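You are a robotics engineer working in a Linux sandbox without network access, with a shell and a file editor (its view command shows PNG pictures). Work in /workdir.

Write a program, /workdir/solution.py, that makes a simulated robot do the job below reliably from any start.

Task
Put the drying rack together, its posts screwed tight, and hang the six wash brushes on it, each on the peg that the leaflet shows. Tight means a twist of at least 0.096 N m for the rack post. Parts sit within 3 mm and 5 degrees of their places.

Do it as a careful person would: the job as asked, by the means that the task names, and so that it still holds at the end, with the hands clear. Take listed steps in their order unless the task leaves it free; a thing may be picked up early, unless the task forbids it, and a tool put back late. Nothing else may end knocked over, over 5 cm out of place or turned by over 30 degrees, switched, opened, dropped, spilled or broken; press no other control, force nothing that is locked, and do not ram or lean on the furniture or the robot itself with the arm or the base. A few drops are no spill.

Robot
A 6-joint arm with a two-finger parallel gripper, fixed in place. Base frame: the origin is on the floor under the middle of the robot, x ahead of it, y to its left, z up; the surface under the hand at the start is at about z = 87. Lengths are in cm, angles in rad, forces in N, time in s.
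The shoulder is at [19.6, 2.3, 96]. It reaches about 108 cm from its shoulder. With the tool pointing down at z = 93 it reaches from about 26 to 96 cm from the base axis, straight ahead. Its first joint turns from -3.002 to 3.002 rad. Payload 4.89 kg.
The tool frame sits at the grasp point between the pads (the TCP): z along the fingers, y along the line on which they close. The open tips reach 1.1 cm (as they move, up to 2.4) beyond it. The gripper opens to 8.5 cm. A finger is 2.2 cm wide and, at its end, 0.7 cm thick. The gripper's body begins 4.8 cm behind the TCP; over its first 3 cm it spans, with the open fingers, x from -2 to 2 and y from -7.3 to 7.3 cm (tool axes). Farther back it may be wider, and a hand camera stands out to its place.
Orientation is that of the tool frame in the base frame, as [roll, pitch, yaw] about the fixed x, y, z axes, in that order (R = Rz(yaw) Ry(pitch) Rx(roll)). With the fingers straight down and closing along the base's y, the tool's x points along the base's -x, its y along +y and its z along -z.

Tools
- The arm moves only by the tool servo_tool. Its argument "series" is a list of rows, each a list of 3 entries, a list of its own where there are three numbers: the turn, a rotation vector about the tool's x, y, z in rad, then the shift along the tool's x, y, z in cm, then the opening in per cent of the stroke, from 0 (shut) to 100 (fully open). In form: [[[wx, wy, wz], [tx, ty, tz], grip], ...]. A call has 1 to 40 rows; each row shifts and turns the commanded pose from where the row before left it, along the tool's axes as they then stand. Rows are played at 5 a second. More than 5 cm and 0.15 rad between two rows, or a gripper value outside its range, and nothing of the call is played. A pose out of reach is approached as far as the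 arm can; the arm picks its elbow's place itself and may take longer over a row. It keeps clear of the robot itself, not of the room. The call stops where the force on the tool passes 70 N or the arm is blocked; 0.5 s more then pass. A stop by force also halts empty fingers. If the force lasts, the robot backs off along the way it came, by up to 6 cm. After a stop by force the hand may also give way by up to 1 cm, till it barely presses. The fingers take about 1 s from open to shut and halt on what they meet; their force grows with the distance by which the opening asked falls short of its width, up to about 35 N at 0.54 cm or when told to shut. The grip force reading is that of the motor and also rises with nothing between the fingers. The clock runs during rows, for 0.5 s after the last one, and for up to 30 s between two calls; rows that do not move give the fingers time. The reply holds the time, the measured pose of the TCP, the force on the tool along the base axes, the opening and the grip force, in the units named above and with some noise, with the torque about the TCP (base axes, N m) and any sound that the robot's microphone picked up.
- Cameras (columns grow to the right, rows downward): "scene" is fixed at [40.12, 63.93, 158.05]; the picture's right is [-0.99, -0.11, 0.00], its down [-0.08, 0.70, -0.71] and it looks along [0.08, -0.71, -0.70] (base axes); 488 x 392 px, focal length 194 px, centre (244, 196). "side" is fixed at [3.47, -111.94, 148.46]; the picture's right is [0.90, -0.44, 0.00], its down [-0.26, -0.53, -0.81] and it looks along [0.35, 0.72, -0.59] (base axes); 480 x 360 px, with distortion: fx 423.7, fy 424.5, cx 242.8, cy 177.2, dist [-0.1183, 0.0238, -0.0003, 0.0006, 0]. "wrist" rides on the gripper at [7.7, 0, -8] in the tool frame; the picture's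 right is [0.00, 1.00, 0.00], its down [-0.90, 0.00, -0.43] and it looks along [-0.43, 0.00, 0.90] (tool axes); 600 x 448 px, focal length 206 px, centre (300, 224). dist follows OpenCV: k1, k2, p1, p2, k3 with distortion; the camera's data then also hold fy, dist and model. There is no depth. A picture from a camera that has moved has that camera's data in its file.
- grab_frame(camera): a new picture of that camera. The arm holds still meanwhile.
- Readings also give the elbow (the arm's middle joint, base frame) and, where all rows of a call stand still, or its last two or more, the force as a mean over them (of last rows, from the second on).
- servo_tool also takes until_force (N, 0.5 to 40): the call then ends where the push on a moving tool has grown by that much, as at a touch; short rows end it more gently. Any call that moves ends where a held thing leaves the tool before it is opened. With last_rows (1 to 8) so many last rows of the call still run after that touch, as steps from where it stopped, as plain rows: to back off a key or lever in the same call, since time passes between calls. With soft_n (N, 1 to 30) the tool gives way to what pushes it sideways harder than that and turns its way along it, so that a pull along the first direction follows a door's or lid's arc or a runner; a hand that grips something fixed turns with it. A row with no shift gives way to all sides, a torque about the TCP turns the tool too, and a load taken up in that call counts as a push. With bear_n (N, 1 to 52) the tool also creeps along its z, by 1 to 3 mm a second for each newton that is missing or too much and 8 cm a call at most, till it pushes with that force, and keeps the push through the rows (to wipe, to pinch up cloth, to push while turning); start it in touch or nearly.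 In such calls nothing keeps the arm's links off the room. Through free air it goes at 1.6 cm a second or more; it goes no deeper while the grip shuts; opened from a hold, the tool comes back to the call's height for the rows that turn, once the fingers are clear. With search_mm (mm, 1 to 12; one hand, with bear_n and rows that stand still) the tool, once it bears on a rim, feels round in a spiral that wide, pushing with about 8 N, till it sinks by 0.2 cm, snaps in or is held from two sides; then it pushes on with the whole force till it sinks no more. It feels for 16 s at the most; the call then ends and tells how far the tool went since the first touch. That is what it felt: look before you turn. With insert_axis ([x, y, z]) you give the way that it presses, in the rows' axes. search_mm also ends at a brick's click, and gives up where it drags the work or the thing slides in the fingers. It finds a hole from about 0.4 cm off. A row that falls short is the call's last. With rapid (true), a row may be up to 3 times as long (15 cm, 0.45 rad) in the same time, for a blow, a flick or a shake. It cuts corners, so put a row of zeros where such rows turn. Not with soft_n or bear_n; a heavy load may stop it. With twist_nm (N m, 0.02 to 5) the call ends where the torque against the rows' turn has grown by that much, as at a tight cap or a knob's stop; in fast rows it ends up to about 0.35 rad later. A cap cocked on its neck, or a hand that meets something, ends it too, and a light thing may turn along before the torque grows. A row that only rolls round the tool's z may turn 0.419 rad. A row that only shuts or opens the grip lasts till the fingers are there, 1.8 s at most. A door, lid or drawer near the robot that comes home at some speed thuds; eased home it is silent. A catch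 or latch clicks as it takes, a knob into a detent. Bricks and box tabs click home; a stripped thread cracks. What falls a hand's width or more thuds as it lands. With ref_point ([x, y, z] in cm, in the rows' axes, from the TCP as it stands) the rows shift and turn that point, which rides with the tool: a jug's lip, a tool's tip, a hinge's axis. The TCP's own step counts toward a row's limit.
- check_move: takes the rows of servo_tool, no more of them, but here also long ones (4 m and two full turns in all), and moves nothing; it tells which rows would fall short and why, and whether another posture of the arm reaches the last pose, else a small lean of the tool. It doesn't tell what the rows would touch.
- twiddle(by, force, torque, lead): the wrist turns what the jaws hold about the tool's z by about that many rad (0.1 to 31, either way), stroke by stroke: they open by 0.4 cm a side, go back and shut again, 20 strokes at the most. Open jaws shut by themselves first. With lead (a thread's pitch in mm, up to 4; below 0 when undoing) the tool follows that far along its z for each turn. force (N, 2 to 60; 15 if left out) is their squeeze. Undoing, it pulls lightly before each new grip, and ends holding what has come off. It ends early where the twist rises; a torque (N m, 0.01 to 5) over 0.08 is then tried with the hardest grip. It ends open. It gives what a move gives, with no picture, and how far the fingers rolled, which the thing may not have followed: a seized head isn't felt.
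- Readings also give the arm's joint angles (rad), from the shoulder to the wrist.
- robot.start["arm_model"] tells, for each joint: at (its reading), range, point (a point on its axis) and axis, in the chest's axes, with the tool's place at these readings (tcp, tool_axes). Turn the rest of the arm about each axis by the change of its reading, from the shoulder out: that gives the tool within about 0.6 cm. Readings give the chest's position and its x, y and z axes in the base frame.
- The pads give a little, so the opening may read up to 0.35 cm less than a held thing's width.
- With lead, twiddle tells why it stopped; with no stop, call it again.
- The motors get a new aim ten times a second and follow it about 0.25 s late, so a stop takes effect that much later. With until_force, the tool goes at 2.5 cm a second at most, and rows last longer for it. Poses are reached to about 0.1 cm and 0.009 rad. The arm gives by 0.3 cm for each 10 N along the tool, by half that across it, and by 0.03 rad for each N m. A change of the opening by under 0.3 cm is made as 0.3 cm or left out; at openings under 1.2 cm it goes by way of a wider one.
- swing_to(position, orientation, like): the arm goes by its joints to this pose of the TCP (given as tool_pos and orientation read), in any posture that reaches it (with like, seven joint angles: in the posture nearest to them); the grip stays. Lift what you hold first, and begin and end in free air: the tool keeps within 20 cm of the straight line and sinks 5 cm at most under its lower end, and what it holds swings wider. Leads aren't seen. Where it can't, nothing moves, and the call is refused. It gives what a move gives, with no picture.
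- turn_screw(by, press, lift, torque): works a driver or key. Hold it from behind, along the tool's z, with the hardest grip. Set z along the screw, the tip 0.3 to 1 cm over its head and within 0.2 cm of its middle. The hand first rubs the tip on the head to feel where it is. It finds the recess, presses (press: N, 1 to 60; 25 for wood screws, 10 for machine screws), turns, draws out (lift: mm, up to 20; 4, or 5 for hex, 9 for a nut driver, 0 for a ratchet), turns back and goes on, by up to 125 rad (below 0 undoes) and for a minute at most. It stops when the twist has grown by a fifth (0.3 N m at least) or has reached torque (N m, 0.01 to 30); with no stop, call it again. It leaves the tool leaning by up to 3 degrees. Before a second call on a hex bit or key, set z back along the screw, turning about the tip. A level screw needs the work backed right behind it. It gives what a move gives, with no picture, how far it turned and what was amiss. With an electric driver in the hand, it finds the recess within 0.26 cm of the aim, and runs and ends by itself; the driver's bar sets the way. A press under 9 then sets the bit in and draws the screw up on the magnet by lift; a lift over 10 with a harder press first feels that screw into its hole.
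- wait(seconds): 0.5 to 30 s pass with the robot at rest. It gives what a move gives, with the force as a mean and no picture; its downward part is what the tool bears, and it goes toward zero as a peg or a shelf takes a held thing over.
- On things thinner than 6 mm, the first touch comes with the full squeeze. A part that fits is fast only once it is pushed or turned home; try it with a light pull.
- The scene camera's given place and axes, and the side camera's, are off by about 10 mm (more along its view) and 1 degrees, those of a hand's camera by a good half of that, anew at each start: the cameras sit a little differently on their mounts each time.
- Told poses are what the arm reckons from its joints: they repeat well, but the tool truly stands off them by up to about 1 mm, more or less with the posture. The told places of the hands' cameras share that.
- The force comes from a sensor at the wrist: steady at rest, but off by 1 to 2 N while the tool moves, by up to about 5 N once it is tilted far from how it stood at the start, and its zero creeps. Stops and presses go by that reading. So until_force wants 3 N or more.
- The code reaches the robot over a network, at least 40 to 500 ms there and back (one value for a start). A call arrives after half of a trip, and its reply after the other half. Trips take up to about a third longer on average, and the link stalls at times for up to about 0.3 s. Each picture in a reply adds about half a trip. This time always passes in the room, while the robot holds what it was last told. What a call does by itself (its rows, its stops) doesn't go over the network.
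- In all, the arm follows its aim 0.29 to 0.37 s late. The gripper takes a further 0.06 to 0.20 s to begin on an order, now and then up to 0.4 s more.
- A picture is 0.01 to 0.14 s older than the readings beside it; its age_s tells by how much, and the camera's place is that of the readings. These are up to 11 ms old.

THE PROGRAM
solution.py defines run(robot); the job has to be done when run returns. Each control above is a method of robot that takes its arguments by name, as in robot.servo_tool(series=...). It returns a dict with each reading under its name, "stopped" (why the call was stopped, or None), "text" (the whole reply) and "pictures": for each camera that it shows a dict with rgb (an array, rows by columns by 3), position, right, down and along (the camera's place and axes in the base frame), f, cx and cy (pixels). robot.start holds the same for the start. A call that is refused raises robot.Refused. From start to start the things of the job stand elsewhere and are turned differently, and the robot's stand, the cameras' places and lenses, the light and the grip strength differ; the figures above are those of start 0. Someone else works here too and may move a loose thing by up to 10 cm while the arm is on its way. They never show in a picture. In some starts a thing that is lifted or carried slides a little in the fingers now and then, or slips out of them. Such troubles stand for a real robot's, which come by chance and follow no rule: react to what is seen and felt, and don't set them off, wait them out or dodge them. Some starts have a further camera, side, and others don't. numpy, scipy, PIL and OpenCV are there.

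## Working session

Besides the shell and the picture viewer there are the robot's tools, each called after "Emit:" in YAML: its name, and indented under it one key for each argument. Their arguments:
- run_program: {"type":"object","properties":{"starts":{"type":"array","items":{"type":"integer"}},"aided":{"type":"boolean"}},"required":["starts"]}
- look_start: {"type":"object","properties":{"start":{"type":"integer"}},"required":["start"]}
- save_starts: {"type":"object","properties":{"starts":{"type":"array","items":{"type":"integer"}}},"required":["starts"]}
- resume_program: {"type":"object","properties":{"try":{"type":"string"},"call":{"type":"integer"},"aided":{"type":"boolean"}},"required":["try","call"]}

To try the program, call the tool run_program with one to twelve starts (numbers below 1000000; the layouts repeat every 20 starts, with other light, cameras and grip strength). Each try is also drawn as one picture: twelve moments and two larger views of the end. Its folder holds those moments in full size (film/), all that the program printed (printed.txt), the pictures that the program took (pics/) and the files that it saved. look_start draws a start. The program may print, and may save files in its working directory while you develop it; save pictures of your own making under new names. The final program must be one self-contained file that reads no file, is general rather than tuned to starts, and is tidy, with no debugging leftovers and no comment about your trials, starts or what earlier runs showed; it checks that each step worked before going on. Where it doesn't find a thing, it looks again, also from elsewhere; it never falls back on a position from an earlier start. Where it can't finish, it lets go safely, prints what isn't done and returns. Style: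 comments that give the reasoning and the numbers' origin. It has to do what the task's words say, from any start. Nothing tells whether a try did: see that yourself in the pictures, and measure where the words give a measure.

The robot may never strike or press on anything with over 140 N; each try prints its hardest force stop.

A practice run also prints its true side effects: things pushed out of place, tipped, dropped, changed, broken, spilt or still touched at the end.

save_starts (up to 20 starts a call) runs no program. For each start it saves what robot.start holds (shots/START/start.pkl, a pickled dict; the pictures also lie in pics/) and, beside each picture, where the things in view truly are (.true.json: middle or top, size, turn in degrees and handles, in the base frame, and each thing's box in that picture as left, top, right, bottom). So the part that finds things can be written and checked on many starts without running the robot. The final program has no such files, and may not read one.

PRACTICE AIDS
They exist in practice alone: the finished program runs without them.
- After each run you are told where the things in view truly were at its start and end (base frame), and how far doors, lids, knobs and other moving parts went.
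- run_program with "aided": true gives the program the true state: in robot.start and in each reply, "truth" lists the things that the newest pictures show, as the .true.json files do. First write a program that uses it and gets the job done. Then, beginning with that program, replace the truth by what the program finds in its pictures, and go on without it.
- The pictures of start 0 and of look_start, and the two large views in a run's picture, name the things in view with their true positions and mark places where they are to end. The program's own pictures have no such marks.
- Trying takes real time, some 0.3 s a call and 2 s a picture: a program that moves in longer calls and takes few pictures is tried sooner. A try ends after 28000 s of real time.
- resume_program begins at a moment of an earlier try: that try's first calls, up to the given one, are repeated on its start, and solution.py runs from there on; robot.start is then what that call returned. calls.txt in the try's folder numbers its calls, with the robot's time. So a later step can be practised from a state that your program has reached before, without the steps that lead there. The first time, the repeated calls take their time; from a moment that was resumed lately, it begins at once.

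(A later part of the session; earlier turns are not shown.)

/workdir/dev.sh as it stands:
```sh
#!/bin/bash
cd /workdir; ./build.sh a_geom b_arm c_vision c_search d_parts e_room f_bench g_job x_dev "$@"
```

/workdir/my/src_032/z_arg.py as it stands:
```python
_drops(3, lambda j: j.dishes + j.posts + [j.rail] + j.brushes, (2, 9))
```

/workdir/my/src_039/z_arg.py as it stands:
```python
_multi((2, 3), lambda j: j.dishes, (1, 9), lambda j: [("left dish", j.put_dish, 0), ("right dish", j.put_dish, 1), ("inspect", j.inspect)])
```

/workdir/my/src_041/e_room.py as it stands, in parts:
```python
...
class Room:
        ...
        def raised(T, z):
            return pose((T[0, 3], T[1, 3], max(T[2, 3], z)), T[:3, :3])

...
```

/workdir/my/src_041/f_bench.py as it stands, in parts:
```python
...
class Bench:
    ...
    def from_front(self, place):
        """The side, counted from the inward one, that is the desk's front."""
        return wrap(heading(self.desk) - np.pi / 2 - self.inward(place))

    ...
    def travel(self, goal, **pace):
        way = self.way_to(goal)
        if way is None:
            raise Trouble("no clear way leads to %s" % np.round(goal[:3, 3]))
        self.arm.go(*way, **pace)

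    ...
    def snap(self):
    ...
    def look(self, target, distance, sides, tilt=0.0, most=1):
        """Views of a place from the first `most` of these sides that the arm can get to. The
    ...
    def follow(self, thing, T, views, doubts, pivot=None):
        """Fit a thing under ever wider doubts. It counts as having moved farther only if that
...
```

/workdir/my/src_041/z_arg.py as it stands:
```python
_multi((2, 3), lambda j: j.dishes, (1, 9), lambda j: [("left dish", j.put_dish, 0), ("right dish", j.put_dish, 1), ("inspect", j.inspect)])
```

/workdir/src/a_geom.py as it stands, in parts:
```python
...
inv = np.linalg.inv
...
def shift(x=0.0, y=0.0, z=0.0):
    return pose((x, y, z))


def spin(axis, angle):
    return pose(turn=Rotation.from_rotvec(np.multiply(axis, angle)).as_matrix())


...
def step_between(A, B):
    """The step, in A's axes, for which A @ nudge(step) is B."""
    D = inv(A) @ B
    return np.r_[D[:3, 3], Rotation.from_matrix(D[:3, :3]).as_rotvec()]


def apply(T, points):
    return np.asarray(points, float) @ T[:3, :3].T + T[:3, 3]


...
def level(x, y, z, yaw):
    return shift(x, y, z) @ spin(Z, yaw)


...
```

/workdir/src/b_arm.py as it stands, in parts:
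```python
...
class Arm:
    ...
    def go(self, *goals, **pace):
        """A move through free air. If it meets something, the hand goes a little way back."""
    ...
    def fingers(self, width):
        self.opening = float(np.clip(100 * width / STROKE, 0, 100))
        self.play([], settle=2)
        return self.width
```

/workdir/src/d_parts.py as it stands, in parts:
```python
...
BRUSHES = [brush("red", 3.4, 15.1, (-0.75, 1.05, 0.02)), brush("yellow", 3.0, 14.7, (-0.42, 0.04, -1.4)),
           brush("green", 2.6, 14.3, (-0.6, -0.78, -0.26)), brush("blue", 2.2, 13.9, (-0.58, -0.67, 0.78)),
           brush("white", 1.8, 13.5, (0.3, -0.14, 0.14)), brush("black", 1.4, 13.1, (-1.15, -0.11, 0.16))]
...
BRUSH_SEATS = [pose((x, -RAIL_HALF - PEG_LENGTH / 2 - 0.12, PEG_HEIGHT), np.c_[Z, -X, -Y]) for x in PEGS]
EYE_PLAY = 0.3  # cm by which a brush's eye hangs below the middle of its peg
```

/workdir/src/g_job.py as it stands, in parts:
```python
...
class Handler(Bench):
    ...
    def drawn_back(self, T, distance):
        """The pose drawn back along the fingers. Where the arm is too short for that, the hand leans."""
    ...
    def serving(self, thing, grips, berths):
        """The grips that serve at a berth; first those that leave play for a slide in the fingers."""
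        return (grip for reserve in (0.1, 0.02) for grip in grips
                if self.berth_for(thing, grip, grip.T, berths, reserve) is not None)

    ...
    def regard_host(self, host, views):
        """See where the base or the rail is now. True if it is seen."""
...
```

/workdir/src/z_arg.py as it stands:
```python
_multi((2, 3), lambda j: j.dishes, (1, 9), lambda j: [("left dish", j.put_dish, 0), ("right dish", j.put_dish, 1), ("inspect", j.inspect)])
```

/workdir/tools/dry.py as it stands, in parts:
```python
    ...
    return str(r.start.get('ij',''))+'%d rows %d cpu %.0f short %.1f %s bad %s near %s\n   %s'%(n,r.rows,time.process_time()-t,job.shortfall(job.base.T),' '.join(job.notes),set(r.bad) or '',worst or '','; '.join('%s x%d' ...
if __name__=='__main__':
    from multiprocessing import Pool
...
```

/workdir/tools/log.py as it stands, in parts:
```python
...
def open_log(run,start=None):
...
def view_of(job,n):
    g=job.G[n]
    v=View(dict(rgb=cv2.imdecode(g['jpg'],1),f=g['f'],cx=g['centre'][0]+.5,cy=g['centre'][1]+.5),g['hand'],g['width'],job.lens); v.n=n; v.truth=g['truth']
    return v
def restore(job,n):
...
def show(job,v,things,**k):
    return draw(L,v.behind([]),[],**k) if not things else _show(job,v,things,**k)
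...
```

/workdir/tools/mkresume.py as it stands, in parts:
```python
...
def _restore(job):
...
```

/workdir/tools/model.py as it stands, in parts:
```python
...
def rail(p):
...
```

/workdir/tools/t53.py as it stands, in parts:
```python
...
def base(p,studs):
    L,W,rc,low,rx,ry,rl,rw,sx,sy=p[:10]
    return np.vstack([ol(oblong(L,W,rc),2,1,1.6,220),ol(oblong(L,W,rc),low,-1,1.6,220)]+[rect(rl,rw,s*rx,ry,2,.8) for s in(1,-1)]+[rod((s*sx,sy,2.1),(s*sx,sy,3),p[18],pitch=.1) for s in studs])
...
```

View /workdir/my/v322.png

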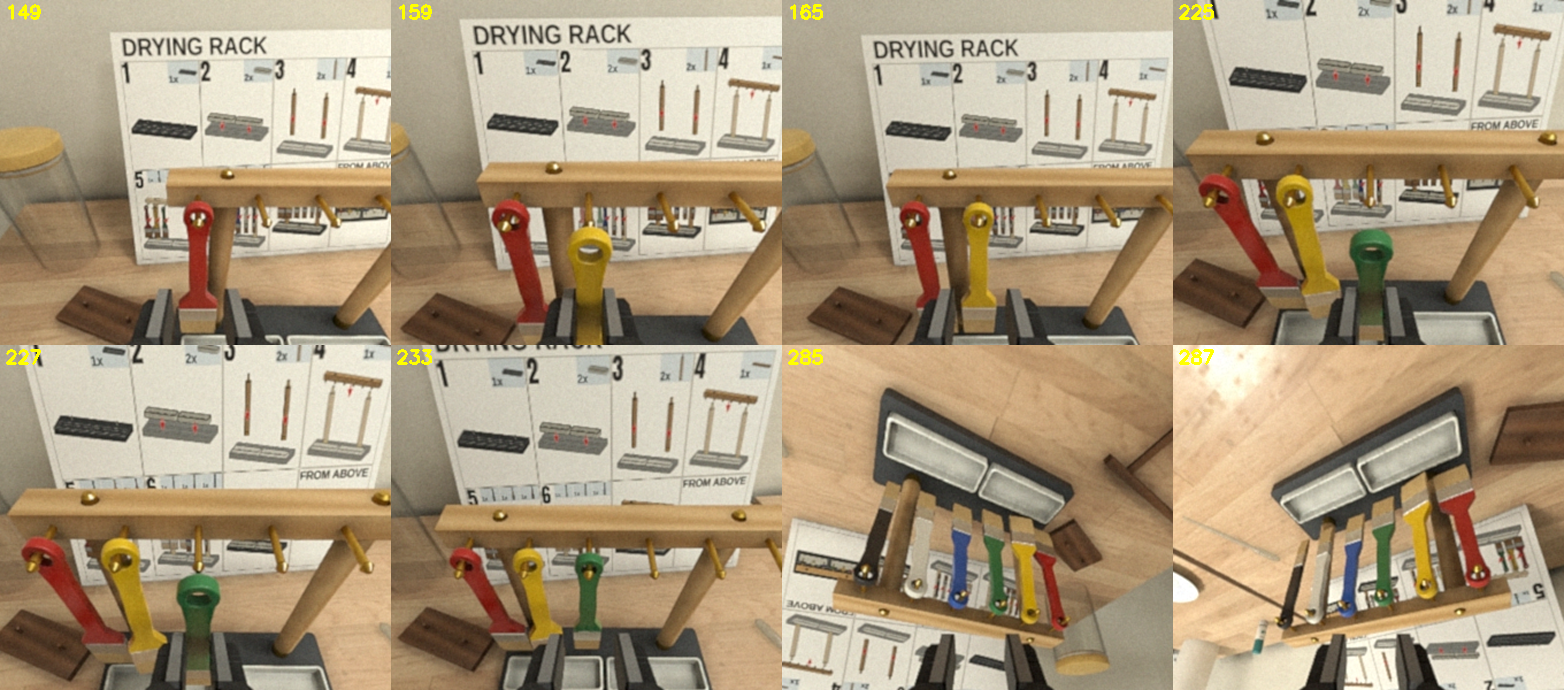

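```bash
cd /workdir && python3 - <<'EOF'
import cv2,glob,numpy as np,re,json
d='runs/042_start322/'
calls=[int(l.split()[0]) for l in open(d+'calls.txt') if 'grab' in l]
pics=sorted(glob.glob(d+'pics/*_wrist.png'))[1:]
m=dict(zip(calls,pics))
ims=[]
for c in (167,176,178,180,182,184,194,196,211,213,215,219):
    im=cv2.imread(m[c]); im=cv2.resize(im,None,fx=.66,fy=.66,interpolation=cv2.INTER_AREA); cv2.putText(im,str(c),(5,18),0,.6,(0,255,255),2); ims.append(im)
cv2.imwrite('my/v322.png',np.vstack([np.hstack(ims[i:i+4]) for i in (0,4,8)]))
EOF
sed -n '165,226p' runs/042_start322/calls.txt | awk '{printf "%s:%s%s ",$1,$2,substr($4,1,1)}'; cat tools/mkresume.py src/z_res.py src/y12.py
```

```text
165:577.1g 166:584.9s 167:585.1g 168:586.5s 169:589.3s 170:591.1s 171:592.8s 172:595.6s 173:597.4s 174:599.7s 175:602.1s 176:602.3g 177:606.4s 178:606.8g 179:613.8s 180:614.0g 181:618.0s 182:618.2g 183:621.6s 184:621.8g 185:623.2s 186:625.8s 187:627.4s 188:629.0s 189:636.8s 190:640.2s 191:641.8s 192:644.0s 193:648.3s 194:648.5g 195:652.5s 196:652.7g 197:656.9s 198:657.0g 199:661.0s 200:661.2g 201:663.8s 202:664.0g 203:665.5s 204:668.4s 205:670.2s 206:671.8s 207:674.9s 208:676.6s 209:678.9s 210:684.2s 211:684.3g 212:688.3s 213:688.5g 214:695.8s 215:696.1g 216:700.1s 217:700.2g 218:703.2s 219:703.6g 220:705.0s 221:707.6s 222:709.2s 223:710.8s 224:715.4s 225:715.6g 226:717.3s """mkresume.py RUN CALL body.py : writes src/z_res.py, which restores the job's state as of that call"""
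import sys,glob,pickle,base64
run=glob.glob('/workdir/runs/%s*'%sys.argv[1])[0]; call=int(sys.argv[2])
G=pickle.load(open(run+'/log.pkl','rb'))
after=[g for g in G if g['call']>call]; g=after[0] if after else G[-1]
first=[h for h in G if all(s[0] is not None for s in h['state'])][0]
keep={k:g[k] for k in ('told','mount','doubt_px','desk','fixtures','state')}; keep['first']=first['state']
keep={k:pickle.loads(pickle.dumps(v)) for k,v in keep.items()}
def plain(v):
    import numpy as np
    if isinstance(v,np.ndarray): return {'a':v.round(6).tolist()}
    if isinstance(v,(list,tuple)): return [plain(x) for x in v]
    if isinstance(v,np.bool_): return bool(v)
    return v
open('/workdir/src/z_res.py','w').write('''

def _un(v):
    return np.array(v['a']) if isinstance(v, dict) else [_un(x) for x in v] if isinstance(v, list) else v
_S = {k: _un(v) for k, v in %r.items()}
def _restore(job):
    job.lens = Lens(_S['told']); job.lens.mount = _S['mount']; job.lens.doubt_px = _S['doubt_px']
    job.desk = _S['desk']; job.fixtures = [tuple(b) for b in _S['fixtures']]
    for t, (T, lost, seat) in zip(job.things, _S['first']):
        if t in job.brushes: job.settle(t, T)
        t.T = T
    for twins in (job.dishes, job.posts): twins.sort(key=lambda t: t.middle @ job.desk[:3, 0])
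    for t, (T, lost, seat) in zip(job.things, _S['state']):
        t.T, t.lost, t.seat = T, lost, seat; t.tight = t in job.posts and seat is not None
'''%{k:plain(v) for k,v in keep.items()})


def _un(v):
    return np.array(v['a']) if isinstance(v, dict) else [_un(x) for x in v] if isinstance(v, list) else v
_S = {k: _un(v) for k, v in {'told': {'a': [[0.000357, -0.902473, -0.430747, 7.708305], [1.0, 0.000273, 0.000258, -0.12562], [-0.000115, -0.430747, 0.902473, -7.955203], [0.0, 0.0, 0.0, 1.0]]}, 'mount': {'a': [[-0.000875, -0.902527, -0.430633, 7.503274], [0.999977, 0.002121, -0.006477, -0.0918], [0.00676, -0.430628, 0.902504, -8.537998], [0.0, 0.0, 0.0, 1.0]]}, 'doubt_px': 4, 'desk': {'a': [[-0.028489, 0.999594, 0.0, 55.486622], [-0.999594, -0.028489, 0.0, -58.380974], [0.0, 0.0, 1.0, 87.039719], [0.0, 0.0, 0.0, 1.0]]}, 'fixtures': [[{'a': [[-0.028489, 0.999594, 0.0, 59.484998], [-0.999594, -0.028489, 0.0, -58.49493], [0.0, 0.0, 1.0, 62.039719], [0.0, 0.0, 0.0, 1.0]]}, {'a': [200.0, 36.0, 25.0]}], [{'a': [[-0.028489, 0.999594, 0.0, 99.468763], [-0.999594, -0.028489, 0.0, -59.634486], [0.0, 0.0, 1.0, 137.039719], [0.0, 0.0, 0.0, 1.0]]}, {'a': [200.0, 16.0, 50.0]}], [{'a': [[-0.028489, 0.601571, -0.798311, 80.295574], [-0.999594, -0.017145, 0.022752, -59.088041], [0.0, 0.798636, 0.601815, 95.397008], [0.0, 0.0, 0.0, 1.0]]}, {'a': [27.0, 18.0, 10.0]}], [{'a': [[-0.028489, 0.999594, 0.0, 74.171536], [-0.999594, -0.028489, 0.0, -20.39787], [0.0, 0.0, 1.0, 96.139719], [0.0, 0.0, 0.0, 1.0]]}, {'a': [16.5, 12.404767, 9.1]}]], 'state': [[{'a': [[-0.028489, 0.999594, 0.0, 55.486622], [-0.999594, -0.028489, 0.0, -58.380974], [0.0, 0.0, 1.0, 87.039719], [0.0, 0.0, 0.0, 1.0]]}, False, None], [{'a': [[0.999997, 0.002563, -0.0, 53.894285], [-0.002563, 0.999997, 0.0, -37.479653],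 [0.0, -0.0, 1.0, 88.239719], [0.0, 0.0, 0.0, 1.0]]}, False, None], [{'a': [[0.999999, 0.001433, -0.0, 56.440337], [-0.001433, 0.999999, 0.0, -31.603515], [0.0, -0.0, 1.0, 88.239719], [0.0, 0.0, 0.0, 1.0]]}, False, None], [{'a': [[0.396609, -0.917988, -0.0, 55.157684], [0.917988, 0.396609, 0.0, -34.53165], [-0.0, -0.0, 1.0, 87.039719], [0.0, 0.0, 0.0, 1.0]]}, False, None], [{'a': [[-0.214714, -0.976677, 0.0, 44.822605], [0.976677, -0.214714, -0.0, -63.16263], [0.0, 0.0, 1.0, 87.039719], [0.0, 0.0, 0.0, 1.0]]}, False, None], [{'a': [[-0.219669, -0.975574, -0.0, 39.9359], [0.975574, -0.219669, -0.0, -49.266412], [0.0, -0.0, 1.0, 87.039719], [0.0, 0.0, 0.0, 1.0]]}, False, None], [{'a': [[-0.093226, -0.995645, 0.0, 29.074345], [0.995645, -0.093226, -0.0, -57.171325], [0.0, 0.0, 1.0, 87.039719], [0.0, 0.0, 0.0, 1.0]]}, False, None], [{'a': [[0.995738, 0.092226, 0.0, 41.775064], [-0.092226, 0.995738, -0.0, -30.903105], [-0.0, 0.0, 1.0, 88.589719], [0.0, 0.0, 0.0, 1.0]]}, False, None], [{'a': [[0.995969, 0.089695, -0.0, 42.922926], [-0.089695, 0.995969, -0.0, -18.604733], [0.0, 0.0, 1.0, 88.589719], [0.0, 0.0, 0.0, 1.0]]}, False, None], [{'a': [[0.996203, 0.087059, -0.0, 40.998037], [-0.087059, 0.996203, -0.0, -39.051308], [0.0, 0.0, 1.0, 88.589719], [0.0, 0.0, 0.0, 1.0]]}, False, None], [{'a': [[0.995602, 0.093682, -0.0, 42.518783], [-0.093682, 0.995602, -0.0, -22.701342], [0.0, 0.0, 1.0, 88.589719], [0.0, 0.0, 0.0, 1.0]]}, False, None], [{'a': [[0.995947, 0.089944, -0.0, 41.398334], [-0.089944, 0.995947, -0.0, -34.986246], [0.0, 0.0, 1.0, 88.589719], [0.0, 0.0, 0.0, 1.0]]}, False, None], [{'a': [[0.995773, 0.091845, -0.0, 42.178663], [-0.091845, 0.995773, -0.0, -26.817793], [0.0, 0.0, 1.0, 88.589719], [0.0, 0.0, 0.0, 1.0]]}, False, None]], 'first': [[{'a': [[-0.028489, 0.999594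, 0.0, 55.486622], [-0.999594, -0.028489, 0.0, -58.380974], [0.0, 0.0, 1.0, 87.039719], [0.0, 0.0, 0.0, 1.0]]}, False, None], [{'a': [[0.999997, 0.002563, -0.0, 53.894285], [-0.002563, 0.999997, 0.0, -37.479653], [0.0, -0.0, 1.0, 88.239719], [0.0, 0.0, 0.0, 1.0]]}, False, None], [{'a': [[0.999999, 0.001433, -0.0, 56.440337], [-0.001433, 0.999999, 0.0, -31.603515], [0.0, -0.0, 1.0, 88.239719], [0.0, 0.0, 0.0, 1.0]]}, False, None], [{'a': [[0.396609, -0.917988, -0.0, 55.157684], [0.917988, 0.396609, 0.0, -34.53165], [-0.0, -0.0, 1.0, 87.039719], [0.0, 0.0, 0.0, 1.0]]}, False, None], [{'a': [[-0.214714, -0.976677, 0.0, 44.822605], [0.976677, -0.214714, -0.0, -63.16263], [0.0, 0.0, 1.0, 87.039719], [0.0, 0.0, 0.0, 1.0]]}, False, None], [{'a': [[-0.219669, -0.975574, -0.0, 39.9359], [0.975574, -0.219669, -0.0, -49.266412], [0.0, -0.0, 1.0, 87.039719], [0.0, 0.0, 0.0, 1.0]]}, False, None], [{'a': [[-0.093226, -0.995645, 0.0, 29.074345], [0.995645, -0.093226, -0.0, -57.171325], [0.0, 0.0, 1.0, 87.039719], [0.0, 0.0, 0.0, 1.0]]}, False, None], [{'a': [[0.995738, 0.092226, 0.0, 41.775064], [-0.092226, 0.995738, -0.0, -30.903105], [-0.0, 0.0, 1.0, 88.589719], [0.0, 0.0, 0.0, 1.0]]}, False, None], [{'a': [[0.995969, 0.089695, -0.0, 42.922926], [-0.089695, 0.995969, -0.0, -18.604733], [0.0, 0.0, 1.0, 88.589719], [0.0, 0.0, 0.0, 1.0]]}, False, None], [{'a': [[0.996203, 0.087059, -0.0, 40.998037], [-0.087059, 0.996203, -0.0, -39.051308], [0.0, 0.0, 1.0, 88.589719], [0.0, 0.0, 0.0, 1.0]]}, False, None], [{'a': [[0.995602, 0.093682, -0.0, 42.518783], [-0.093682, 0.995602, -0.0, -22.701342], [0.0, 0.0, 1.0, 88.589719], [0.0, 0.0, 0.0, 1.0]]}, False, None], [{'a': [[0.995947, 0.089944, -0.0, 41.398334], [-0.089944, 0.995947, -0.0, -34.986246], [0.0, 0.0, 1.0, 88.589719], [0.0, 0.0, 0.0, 1.0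]]}, False, None], [{'a': [[0.995773, 0.091845, -0.0, 42.178663], [-0.091845, 0.995773, -0.0, -26.817793], [0.0, 0.0, 1.0, 88.589719], [0.0, 0.0, 0.0, 1.0]]}, False, None]]}.items()}
def _restore(job):
    job.lens = Lens(_S['told']); job.lens.mount = _S['mount']; job.lens.doubt_px = _S['doubt_px']
    job.desk = _S['desk']; job.fixtures = [tuple(b) for b in _S['fixtures']]
    for t, (T, lost, seat) in zip(job.things, _S['first']):
        if t in job.brushes: job.settle(t, T)
        t.T = T
    for twins in (job.dishes, job.posts): twins.sort(key=lambda t: t.middle @ job.desk[:3, 0])
    for t, (T, lost, seat) in zip(job.things, _S['state']):
        t.T, t.lost, t.seat = T, lost, seat; t.tight = t in job.posts and seat is not None
def _work(self):
    _restore(self)
    for _ in range(2):
        self.assemble(); self.attempt("inspect", self.inspect)
        if all(t.seat is not None for t in self.things if t not in (self.base, self.holder)): break
    print('missing', [t.part.name for t in self.things if t.seat is None])
Job.work = _work
```

View /workdir/my/v322.png

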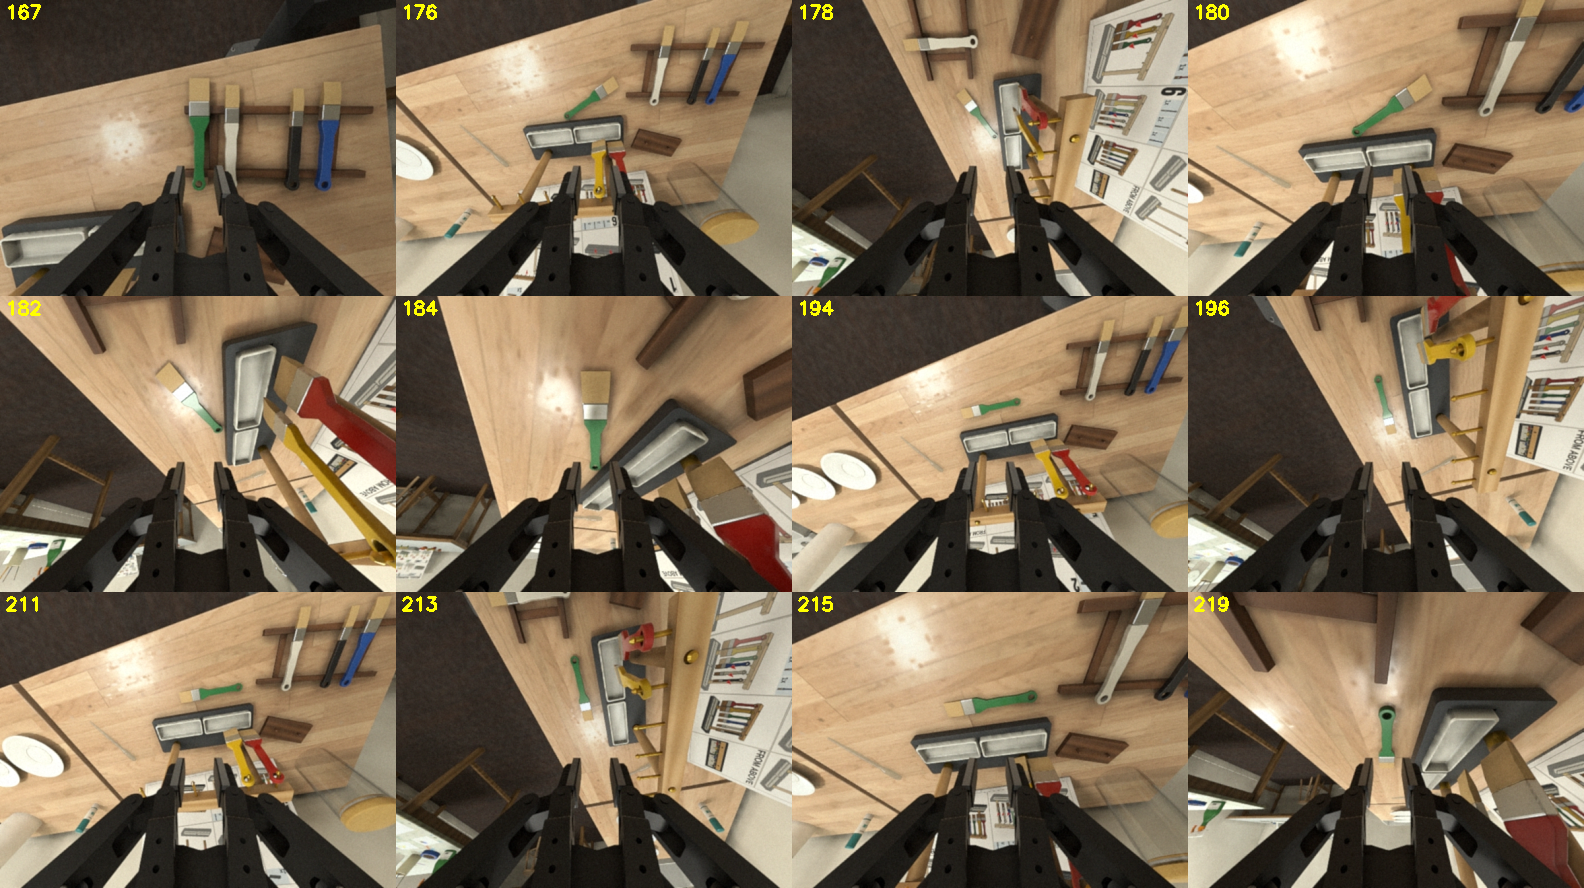

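```bash
cd /workdir && cp solution.py my/final_041.py && cat > solution.py <<'EOF'
def run(robot):
    print(robot.start.get("text", "")[:600])
    robot.wait(seconds=3)
    robot.grab_frame(camera="wrist")
    r = robot.grab_frame(camera="side")
EOF
```

```text
(no output)
```

Emit:
resume_program:
  try: "042_start322"
  call: 173

```text
start 322: the program ran to its end; ended at 602 s after 3 calls; force stops 0; side effects: none; picture: runs/043_start322/film.png
truly, at the start (base frame, cm): drying rack base middle [54.7, -66.8, 88.6], turned -96.0 degrees; drip dish middle [43.3, -60.8, 87.8], turned -103.0 degrees; drip dish middle [44.8, -73.7, 87.8], turned -92.0 degrees; peg rail middle [32.8, -66.8, 87.8], turned -89.0 degrees; red wash brush middle [36.2, -38.0, 88.5], turned -102.0 degrees; yellow wash brush middle [39.0, -26.0, 88.5], turned -102.0 degrees; green wash brush middle [35.0, -46.2, 88.5], turned -102.0 degrees; blue wash brush middle [38.5, -30.1, 88.5], turned -102.0 degrees; white wash brush middle [36.2, -42.2, 88.5], turned -102.0 degrees; black wash brush middle [38.1, -34.2, 88.5], turned -102.0 degrees; rack post middle [55.0, -39.7, 97.6], turned -117.0 degrees; rack post middle [52.2, -45.4, 97.6], turned -117.0 degrees; brush rest middle [37.8, -36.3, 87.6], turned -102.0 degrees; post holder middle [53.6, -42.5, 88.1], turned -117.0 degrees; lid middle [67.0, -34.0, 103.7], turned -180.0 degrees; glass storage jar middle [67.0, -34.0, 95.2], turned -180.0 degrees
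truly, at the end (base frame, cm): drying rack base middle [47.5, -63.0, 88.6], turned -96.0 degrees; drip dish middle [46.4, -57.1, 89.1], turned -96.0 degrees; drip dish middle [45.2, -68.6, 89.1], turned -96.0 degrees; peg rail middle [48.4, -63.1, 106.6], turned -96.0 degrees; red wash brush middle [48.1, -53.5, 99.6], turned -96.0 degrees; yellow wash brush middle [47.1, -57.1, 99.9], turned -85.0 degrees; green wash brush middle [39.0, -57.5, 87.3], turned -159.0 degrees; blue wash brush middle [38.5, -30.1, 88.5], turned -102.0 degrees; white wash brush middle [36.2, -42.2, 88.5], turned -102.0 degrees; black wash brush middle [38.1, -34.2, 88.5], turned -102.0 degrees; rack post middle [50.8, -55.7, 98.4], turned 63.0 degrees; rack post middle [49.2, -70.8, 98.4], turned 58.0 degrees; post holder middle [53.6, -42.5, 88.1], turned -117.0 degrees; brush rest middle [37.8, -36.3, 87.6], turned -102.0 degrees; art cupboard drawer middle [47.7, -60.0, 73.9], slid to 0.0 (shut 0.0, open 44.5); drying rack leaflet middle [72.3, -66.5, 100.3], turned -90.0 degrees
truly, parts that move: art cupboard drawer slides from 0 (shut) to 445 (open) mm: 0 at the start, 0 to 0 on the way, 0 at the end
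time: 597.4
tool_pos: [40.34, -57.25, 100.49]
orientation: [2.913, 0.845, 2.85]
contact_force: [-2.0, 0.1, -0.4]
mean force: [-2.07, 0.14, -0.33]
ft_torque: [-0.02, -0.16, 0.06]
grip_width: 2.68
finger_force: 0.1
joint angles: [-1.527, 0.347, 0.0, 1.765, 2.149, 0.705, -1.323]
elbow: [7.27, -14.39, 136.01]
joints allow a turn about the tool's z of: [4.363, -1.745]
chest position: [-0.01, 0.0, 95.99]
chest axes: [[1.0, 0.0, 0.0], [0.0, 1.0, 0.0], [0.0, 0.0, 1.0]]
```

Emit:
resume_program:
  try: "042_start322"
  call: 171

```text
start 322: the program ran to its end; ended at 597 s after 3 calls; force stops 0; side effects: br green is still touched; picture: runs/044_start322/film.png
truly, at the start (base frame, cm): drying rack base middle [54.7, -66.8, 88.6], turned -96.0 degrees; drip dish middle [43.3, -60.8, 87.8], turned -103.0 degrees; drip dish middle [44.8, -73.7, 87.8], turned -92.0 degrees; peg rail middle [32.8, -66.8, 87.8], turned -89.0 degrees; red wash brush middle [36.2, -38.0, 88.5], turned -102.0 degrees; yellow wash brush middle [39.0, -26.0, 88.5], turned -102.0 degrees; green wash brush middle [35.0, -46.2, 88.5], turned -102.0 degrees; blue wash brush middle [38.5, -30.1, 88.5], turned -102.0 degrees; white wash brush middle [36.2, -42.2, 88.5], turned -102.0 degrees; black wash brush middle [38.1, -34.2, 88.5], turned -102.0 degrees; rack post middle [55.0, -39.7, 97.6], turned -117.0 degrees; rack post middle [52.2, -45.4, 97.6], turned -117.0 degrees; brush rest middle [37.8, -36.3, 87.6], turned -102.0 degrees; post holder middle [53.6, -42.5, 88.1], turned -117.0 degrees; lid middle [67.0, -34.0, 103.7], turned -180.0 degrees; glass storage jar middle [67.0, -34.0, 95.2], turned -180.0 degrees
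truly, at the end (base frame, cm): drying rack base middle [47.5, -63.0, 88.6], turned -96.0 degrees; drip dish middle [46.4, -57.1, 89.1], turned -96.0 degrees; drip dish middle [45.2, -68.6, 89.1], turned -96.0 degrees; peg rail middle [48.4, -63.1, 106.6], turned -96.0 degrees; red wash brush middle [48.0, -53.5, 99.6], turned -96.0 degrees; yellow wash brush middle [47.5, -57.3, 99.8], turned -96.0 degrees; green wash brush middle [35.0, -46.1, 90.6], turned -102.0 degrees; blue wash brush middle [38.5, -30.1, 88.5], turned -102.0 degrees; white wash brush middle [36.2, -42.2, 88.5], turned -102.0 degrees; black wash brush middle [38.1, -34.2, 88.5], turned -102.0 degrees; rack post middle [50.8, -55.7, 98.4], turned 63.0 degrees; rack post middle [49.2, -70.8, 98.4], turned 58.0 degrees; brush rest middle [37.8, -36.3, 87.6], turned -102.0 degrees; post holder middle [53.6, -42.5, 88.1], turned -117.0 degrees; art cupboard drawer middle [47.7, -60.0, 73.9], slid to 0.0 (shut 0.0, open 44.5); glass storage jar middle [67.0, -34.0, 95.2], turned -180.0 degrees
truly, parts that move: art cupboard drawer slides from 0 (shut) to 445 (open) mm: 0 at the start, 0 to 0 on the way, 0 at the end
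time: 592.8
tool_pos: [37.62, -46.71, 92.99]
orientation: [3.14, -0.352, 2.936]
contact_force: [0.3, 1.0, -0.5]
ft_torque: [-0.11, 0.05, 0.04]
grip_width: 1.37
finger_force: 29.2
joint angles: [-1.1, 0.394, 0.0, 1.632, 1.798, 1.841, -0.862]
elbow: [13.99, -14.2, 135.21]
joints allow a turn about the tool's z of: [3.84, -2.094]
chest position: [-0.01, 0.0, 95.99]
chest axes: [[1.0, 0.0, 0.0], [0.0, 1.0, 0.0], [0.0, 0.0, 1.0]]
```

```bash
cd /workdir && tail -2 runs/040_start314/calls.txt runs/040_start318/calls.txt runs/039_start313/calls.txt runs/039_start309/calls.txt && cat > src/y15.py <<'EOF'
def _disturb(self, k, turn, slide):
    brush = self.brushes[k]
    place = self.rail.T @ raised(BRUSH_SEATS[k], -EYE_PLAY)
    grip = next(self.serving(brush, brush.part.grips, [[place]]))
    self.arm.fingers(grip.opening)
    at = place @ grip.T
    self.travel(self.drawn_back(at, 5)); self.regard_host(self.rail, [self.snap()])
    place = self.rail.T @ raised(BRUSH_SEATS[k], -EYE_PLAY); at = place @ grip.T
    self.arm.go(at, stride=0.7); self.arm.fingers(0)
    there = place @ shift(z=slide) @ spin(X, turn) @ grip.T
    self.arm.go(raised(at, .25), raised(there, .25), raised(there, .03), stride=0.15, swing=0.04)
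    self.arm.fingers(grip.opening)
    self.arm.go(self.drawn_back(self.arm.aim, 5), stride=1.0)
    return grip
def _survey(self, seed):
    _restore(self); rng = np.random.default_rng(seed)
    grips = [_disturb(self, k, rng.choice([-1, 1]) * rng.uniform(0.03, 0.28), rng.uniform(-0.9, 0.9)) for k in range(6)]
    print('MARK close', len(LOG))
    for k in range(6):
        self.travel(self.drawn_back(self.rail.T @ raised(BRUSH_SEATS[k], -EYE_PLAY) @ grips[k].T, 5)); self.snap()
    print('MARK inspect', len(LOG))
    target = apply(self.base.T, (0, 0, 11)); front = self.from_front(target)
    for d, tilt in ((27, -0.6), (20, -0.6)):
        for side in (0.45, -0.45): self.look(target, d, front + side * np.array([1, 0.5, 1.6, 0]), tilt)
EOF
python3 tools/mkresume.py 040_start314 999 && echo 'Job.work = lambda self: _survey(self, 1)' > src/z_arg.py && ./dev.sh z_res y15 z_arg
```

```text
tail: option used in invalid context -- 2
cat: src/y15.py: No such file or directory
```

```bash
cd /workdir && for r in 040_start314 040_start318 039_start313 039_start309; do tail -n 1 runs/$r/calls.txt; done; cat > src/y15.py <<'EOF'
def _disturb(self, k, turn, slide):
    brush = self.brushes[k]
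    place = self.rail.T @ raised(BRUSH_SEATS[k], -EYE_PLAY)
    grip = next(self.serving(brush, brush.part.grips, [[place]]))
    self.arm.fingers(grip.opening)
    at = place @ grip.T
    self.travel(self.drawn_back(at, 5)); self.regard_host(self.rail, [self.snap()])
    place = self.rail.T @ raised(BRUSH_SEATS[k], -EYE_PLAY); at = place @ grip.T
    self.arm.go(at, stride=0.7); self.arm.fingers(0)
    there = place @ shift(z=slide) @ spin(X, turn) @ grip.T
    self.arm.go(raised(at, .25), raised(there, .25), raised(there, .03), stride=0.15, swing=0.04)
    self.arm.fingers(grip.opening)
    self.arm.go(self.drawn_back(self.arm.aim, 5), stride=1.0)
    return grip
def _survey(self, seed):
    _restore(self); rng = np.random.default_rng(seed)
    grips = [_disturb(self, k, rng.choice([-1, 1]) * rng.uniform(0.03, 0.28), rng.uniform(-0.9, 0.9)) for k in range(6)]
    print('MARK close', len(LOG))
    for k in range(6):
        self.travel(self.drawn_back(self.rail.T @ raised(BRUSH_SEATS[k], -EYE_PLAY) @ grips[k].T, 5)); self.snap()
    print('MARK inspect', len(LOG))
    target = apply(self.base.T, (0, 0, 11)); front = self.from_front(target)
    for d, tilt in ((27, -0.6), (20, -0.6)):
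        for side in (0.45, -0.45): self.look(target, d, front + side * np.array([1, 0.5, 1.6, 0]), tilt)
EOF
python3 tools/mkresume.py 040_start314 999 && echo 'Job.work = lambda self: _survey(self, 1)' > src/z_arg.py && ./dev.sh z_res y15 z_arg; cat tools/data.py | head -60
```

```text
251 726.7 s grab_frame
224 670.7 s grab_frame
222 722.9 s grab_frame
247 750.8 s grab_frame
from dev import *
import json
RUNS=['011_start1','011_start2','011_start6','011_start10','011_start11','011_start12','014_start23','014_start30','014_start35','014_start36']
def views_of(L,run):
    S=pickle.load(open('/workdir/runs/'+run+'/shots.pkl','rb'))
    s=S[0]; told=np.linalg.inv(L['pose'](s['p'],s['R']))@L['told_camera'](s['pic'])
    lens=L['Lens'](told); V=[]; th={}
    for s in S:
        H=L['pose'](s['p'],(L['told_camera'](s['pic'])@np.linalg.inv(told))[:3,:3])
        v=L['View'](s['pic'],H,s['gw'],lens); v.tag=s['tag']; V.append(v)
        for t in s['truth'] or []: th[(t['name'],tuple(t['centre']))]=t
    return V,lens,list(th.values())
SZ={"red": (3.4, 15.1), "yellow": (3.0, 14.7), "green": (2.6, 14.3),"blue": (2.2, 13.9), "white": (1.8, 13.5), "black": (1.4, 13.1)}
def true_poses(L,th):
    level,shift=L['level'],L['shift']; out={}
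    for t in th:
        n=t['name']; c=t['centre']; y=np.radians(t.get('yaw',0))
        def add(k,T): out.setdefault(k,[]).append(T)
        if n=='drying rack base': add('base',level(*c[:2],87,y))
        if n=='drip dish': add('dish',level(*c[:2],87,y))
        if n=='peg rail': add('rail',level(*c[:2],87,y)@shift(0,1.55,0))
        if n=='post holder': add('holder',level(*c[:2],87,y))
        if n=='brush rest': add('rest',level(*c[:2],87,y))
        if n=='rack post': add('post',level(*c[:2],88.2,0))
        if 'wash' in n: k=n.split()[0]; add(k,level(*c[:2],88.55,y+np.pi/2)@shift(SZ[k][1]/2-.94))
    return out
```

Emit:
resume_program:
  try: "040_start314"
  call: 251
  aided: true

```text
start 314: the program ran to its end; ended at 830 s after 64 calls; force stops 0; side effects: none; picture: runs/045_start314/film.png
truly, at the start (base frame, cm): drying rack base middle [47.6, -65.2, 88.6], turned -85.0 degrees; drip dish middle [35.9, -55.6, 87.8], turned -91.0 degrees; drip dish middle [37.2, -68.4, 87.8], turned -90.0 degrees; peg rail middle [28.0, -63.4, 87.8], turned -91.0 degrees; red wash brush middle [31.5, -35.2, 88.5], turned -100.0 degrees; yellow wash brush middle [33.9, -23.2, 88.5], turned -100.0 degrees; green wash brush middle [30.4, -43.4, 88.5], turned -100.0 degrees; blue wash brush middle [33.5, -27.3, 88.5], turned -100.0 degrees; white wash brush middle [31.5, -39.4, 88.5], turned -100.0 degrees; black wash brush middle [33.2, -31.4, 88.5], turned -100.0 degrees; rack post middle [45.0, -37.0, 97.6], turned -90.0 degrees; rack post middle [45.1, -43.4, 97.6], turned -90.0 degrees; lid middle [62.0, -29.0, 103.7], turned -180.0 degrees; post holder middle [45.0, -40.2, 88.1], turned -90.0 degrees; glass storage jar middle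 [62.0, -29.0, 95.2], turned -180.0 degrees; brush rest middle [33.0, -33.4, 87.6], turned -100.0 degrees
truly, at the end (base frame, cm): drying rack base middle [46.2, -63.6, 88.6], turned -84.0 degrees; drip dish middle [43.9, -58.0, 89.1], turned -84.0 degrees; drip dish middle [45.1, -69.5, 89.1], turned -84.0 degrees; peg rail middle [47.1, -63.5, 106.6], turned -84.0 degrees; red wash brush middle [45.1, -54.2, 99.6], turned -99.0 degrees; yellow wash brush middle [45.4, -57.9, 99.8], turned -70.0 degrees; green wash brush middle [45.4, -61.7, 99.9], turned -71.0 degrees; blue wash brush middle [47.1, -65.3, 100.2], turned -94.0 degrees; white wash brush middle [47.0, -69.3, 100.4], turned -75.0 degrees; black wash brush middle [46.9, -73.0, 100.6], turned -71.0 degrees; rack post middle [47.9, -55.7, 98.4], turned 96.0 degrees; rack post middle [49.4, -70.9, 98.4], turned 96.0 degrees; drying rack leaflet middle [67.1, -61.6, 100.3], turned -90.0 degrees; dropper middle [40.0, -83.0, 87.7], turned -160.0 degrees; post holder middle [45.0, -40.2, 88.1], turned -90.0 degrees; brush rest middle [33.0, -33.4, 87.6], turned -100.0 degrees
truly, parts that move: art cupboard drawer slides from 0 (shut) to 445 (open) mm: 0 at the start, 0 to 0 on the way, 0 at the end
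-3.7] w 2.69  
    #52 view 7
    #53 servo t816 3  [39.25, -62.39, 103.68] F [1.0, -0.5, -3.5] w 2.69  
    #54 view 8
    #55 servo t817 3  [39.85, -66.15, 104.72] F [0.7, -0.2, -3.2] w 2.69  
    #56 view 9
    #57 servo t818 3  [40.26, -69.89, 104.75] F [0.6, -0.4, -3.2] w 2.69  
    #58 view 10
    #59 servo t820 3  [40.64, -73.63, 104.77] F [0.9, -0.4, -3.0] w 2.69  
    #60 view 11
MARK inspect 12
    #61 servo t827 31  [40.29, -67.51, 114.19] F [-0.3, -0.9, -1.5] w 2.69  
    #62 view 12
    #63 servo t830 9  [39.42, -61.31, 114.16] F [0.9, -0.1, -1.4] w 2.69  
    #64 view 13
                                                                                                                                                                                                                                                                                                                                                                                                                                                                                                                                                                                                                                                                                                                                                                                                                                                                                                                                                                                                                                                                                                                                                                                                                                                                                                                                                                                                                                                                                                                                                                                                                                                                                                                                                                                                                                                                                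                                                                                            

cpu 4
```

```bash
cd /workdir/tools && cat > t73.py <<'EOF'
from log import *
np.set_printoptions(precision=2,suppress=True,linewidth=200)
def hung(job,k,views,doubts):
    place=job.rail.T@raised(BRUSH_SEATS[k],-EYE_PLAY)
    f=job.follow(job.brushes[k],place,views,doubts,np.eye(4))
    s=step_between(place,f.T); mid=apply(inv(job.base.T)@f.T,job.brushes[k].part.middle)
    return f,-s[2],np.degrees(s[3]),mid[1]
def truth(job,g):
    th={t['name']:t for t in g['truth']}; b=th['drying rack base']; B=level(*b['centre'][:2],87,np.radians(b['yaw'])); out={}
    for k,p in enumerate(BRUSHES):
        t=th.get(p.name.replace(' ',' wash '))
        if t: out[k]=(apply(inv(B),t['centre'])[1],(t['yaw']-b['yaw']+90)%180-90)
    return out
if __name__=='__main__':
  for run in sys.argv[1:]:
    job=open_log(run); n=len(job.G); tr={}
    for g in job.G[6:]: tr.update(truth(job,g))
    D=[(0.05,0.08,far,0.12+0.15*far,0.04,0.02) for far in (0.4,1.3)]
    D2=[(0.05,0.08,1.2,0.3,0.04,0.02)]
    for k in range(6):
        row='%s true y %.2f turn %5.1f |'%(BRUSHES[k].name[:3],*tr[k])
        for ns in ([6+k],[12,13]):
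            restore(job,ns[-1]); views=[view_of(job,m) for m in ns]; job.regard_host(job.base,views); job.regard_host(job.rail,views)
            for d in (D,D2):
                f,y,t,my=hung(job,k,views,d); row+=' s%.2f n%d dy %5.2f dt %5.1f;'%(f.score,f.count,my-tr[k][0],t-tr[k][1])
            row+=' |'
        print(row)
EOF
python3 t73.py 045
```

```text
red true y -0.11 turn -15.0 | s0.50 n206 dy -0.22 dt   2.4; s0.50 n218 dy -0.26 dt   2.9; | s0.51 n541 dy -0.16 dt   1.7; s0.49 n542 dy -0.15 dt   1.0; |
yel true y -0.20 turn  14.0 | s0.50 n231 dy -0.27 dt  -6.2; s0.49 n231 dy -0.27 dt  -6.6; | s0.46 n435 dy -0.08 dt  -1.8; s0.45 n437 dy -0.14 dt  -1.9; |
gre true y -0.60 turn  13.0 | s0.54 n220 dy  0.87 dt  -5.2; s0.50 n230 dy -0.21 dt  -3.7; | s0.63 n480 dy -0.05 dt   0.9; s0.65 n481 dy -0.07 dt   1.5; |
blu true y 0.72 turn -10.0 | s0.76 n190 dy -0.00 dt  -0.6; s0.75 n190 dy -0.00 dt  -0.8; | s0.68 n396 dy -0.11 dt   2.7; s0.64 n390 dy -0.13 dt   5.6; |
whi true y 0.20 turn   9.0 | s0.78 n190 dy -0.04 dt   1.2; s0.78 n191 dy -0.03 dt   1.3; | s0.73 n438 dy -0.08 dt   0.4; s0.73 n438 dy -0.08 dt   0.5; |
bla true y -0.29 turn  13.0 | s0.59 n175 dy  0.29 dt  -1.4; s0.55 n160 dy  0.29 dt   0.8; | s0.70 n407 dy -0.05 dt   3.3; s0.71 n407 dy -0.06 dt   3.4; |
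```

```bash
cd /workdir/tools && cat > t74.py <<'EOF'
from t73 import *
job=open_log(sys.argv[1]); ims=[]
D=[(0.08,0.08,1.2,0.3,0.06,0.03)]
for ns in ([7],[12,13]):
    restore(job,ns[-1]); views=[view_of(job,m) for m in ns]; job.regard_host(job.base,views); job.regard_host(job.rail,views)
    for _ in range(2):
      for k in range(6):
        f,y,t,my=hung(job,k,views,D); job.brushes[k].T=f.T
        print(ns,k,'%.2f'%f.score,step_between(job.rail.T@raised(BRUSH_SEATS[k],-EYE_PLAY),f.T),'%.1f'%t)
    ims+=[show(job,v,job.brushes+[job.rail],k=3) for v in views]
h=max(i.shape[0] for i in ims); cv2.imwrite('/workdir/my/t74.png',np.hstack([np.pad(i,((0,h-i.shape[0]),(0,0),(0,0))) for i in ims[1:]]))
EOF
python3 t74.py 045
```

```text
[7] 0 0.56 [ 0.07  0.03 -0.38  0.23  0.05 -0.01] 13.1
[7] 1 0.66 [ 0.05 -0.03 -0.2   0.2   0.09 -0.02] 11.4
[7] 2 0.67 [ 0.01 -0.06  0.04  0.28  0.04 -0.01] 16.3
[7] 3 0.65 [-0.04  0.01 -0.93 -0.15  0.03  0.  ] -8.6
[7] 4 0.72 [ 0.04 -0.01 -0.34  0.16  0.02  0.01] 9.0
[7] 5 0.74 [ 0.05 -0.07 -0.29  0.27  0.08 -0.02] 15.3
[7] 0 0.56 [ 0.07  0.03 -0.38  0.23  0.05 -0.01] 13.1
[7] 1 0.66 [ 0.05 -0.03 -0.2   0.2   0.09 -0.02] 11.4
[7] 2 0.67 [ 0.01 -0.06  0.04  0.28  0.04 -0.01] 16.3
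[7] 3 0.65 [-0.04  0.01 -0.93 -0.15  0.03  0.  ] -8.6
[7] 4 0.72 [ 0.04 -0.01 -0.34  0.16  0.02  0.01] 9.0
[7] 5 0.74 [ 0.05 -0.07 -0.29  0.27  0.08 -0.02] 15.3
[12, 13] 0 0.65 [ 0.01  0.05 -0.41 -0.33  0.1   0.03] -18.8
[12, 13] 1 0.75 [ 0.01 -0.05 -0.4   0.26  0.11 -0.03] 14.8
[12, 13] 2 0.69 [-0.01 -0.06  0.02  0.24  0.1  -0.02] 13.5
[12, 13] 3 0.65 [-0.03 -0.01 -0.89 -0.21  0.03 -0.01] -11.9
[12, 13] 4 0.73 [ 0.   -0.03 -0.36  0.16  0.03  0.01] 9.3
[12, 13] 5 0.73 [ 0.01 -0.05 -0.28  0.29  0.09 -0.03] 16.4
[12, 13] 0 0.66 [ 0.01  0.05 -0.41 -0.32  0.1   0.03] -18.4
[12, 13] 1 0.75 [ 0.01 -0.06 -0.39  0.27  0.11 -0.03] 15.7
[12, 13] 2 0.69 [-0.01 -0.06  0.02  0.24  0.1  -0.02] 13.5
[12, 13] 3 0.65 [-0.03 -0.01 -0.89 -0.21  0.03 -0.01] -11.9
[12, 13] 4 0.73 [ 0.   -0.03 -0.36  0.16  0.03  0.01] 9.3
[12, 13] 5 0.73 [ 0.01 -0.05 -0.28  0.29  0.09 -0.03] 16.4
```

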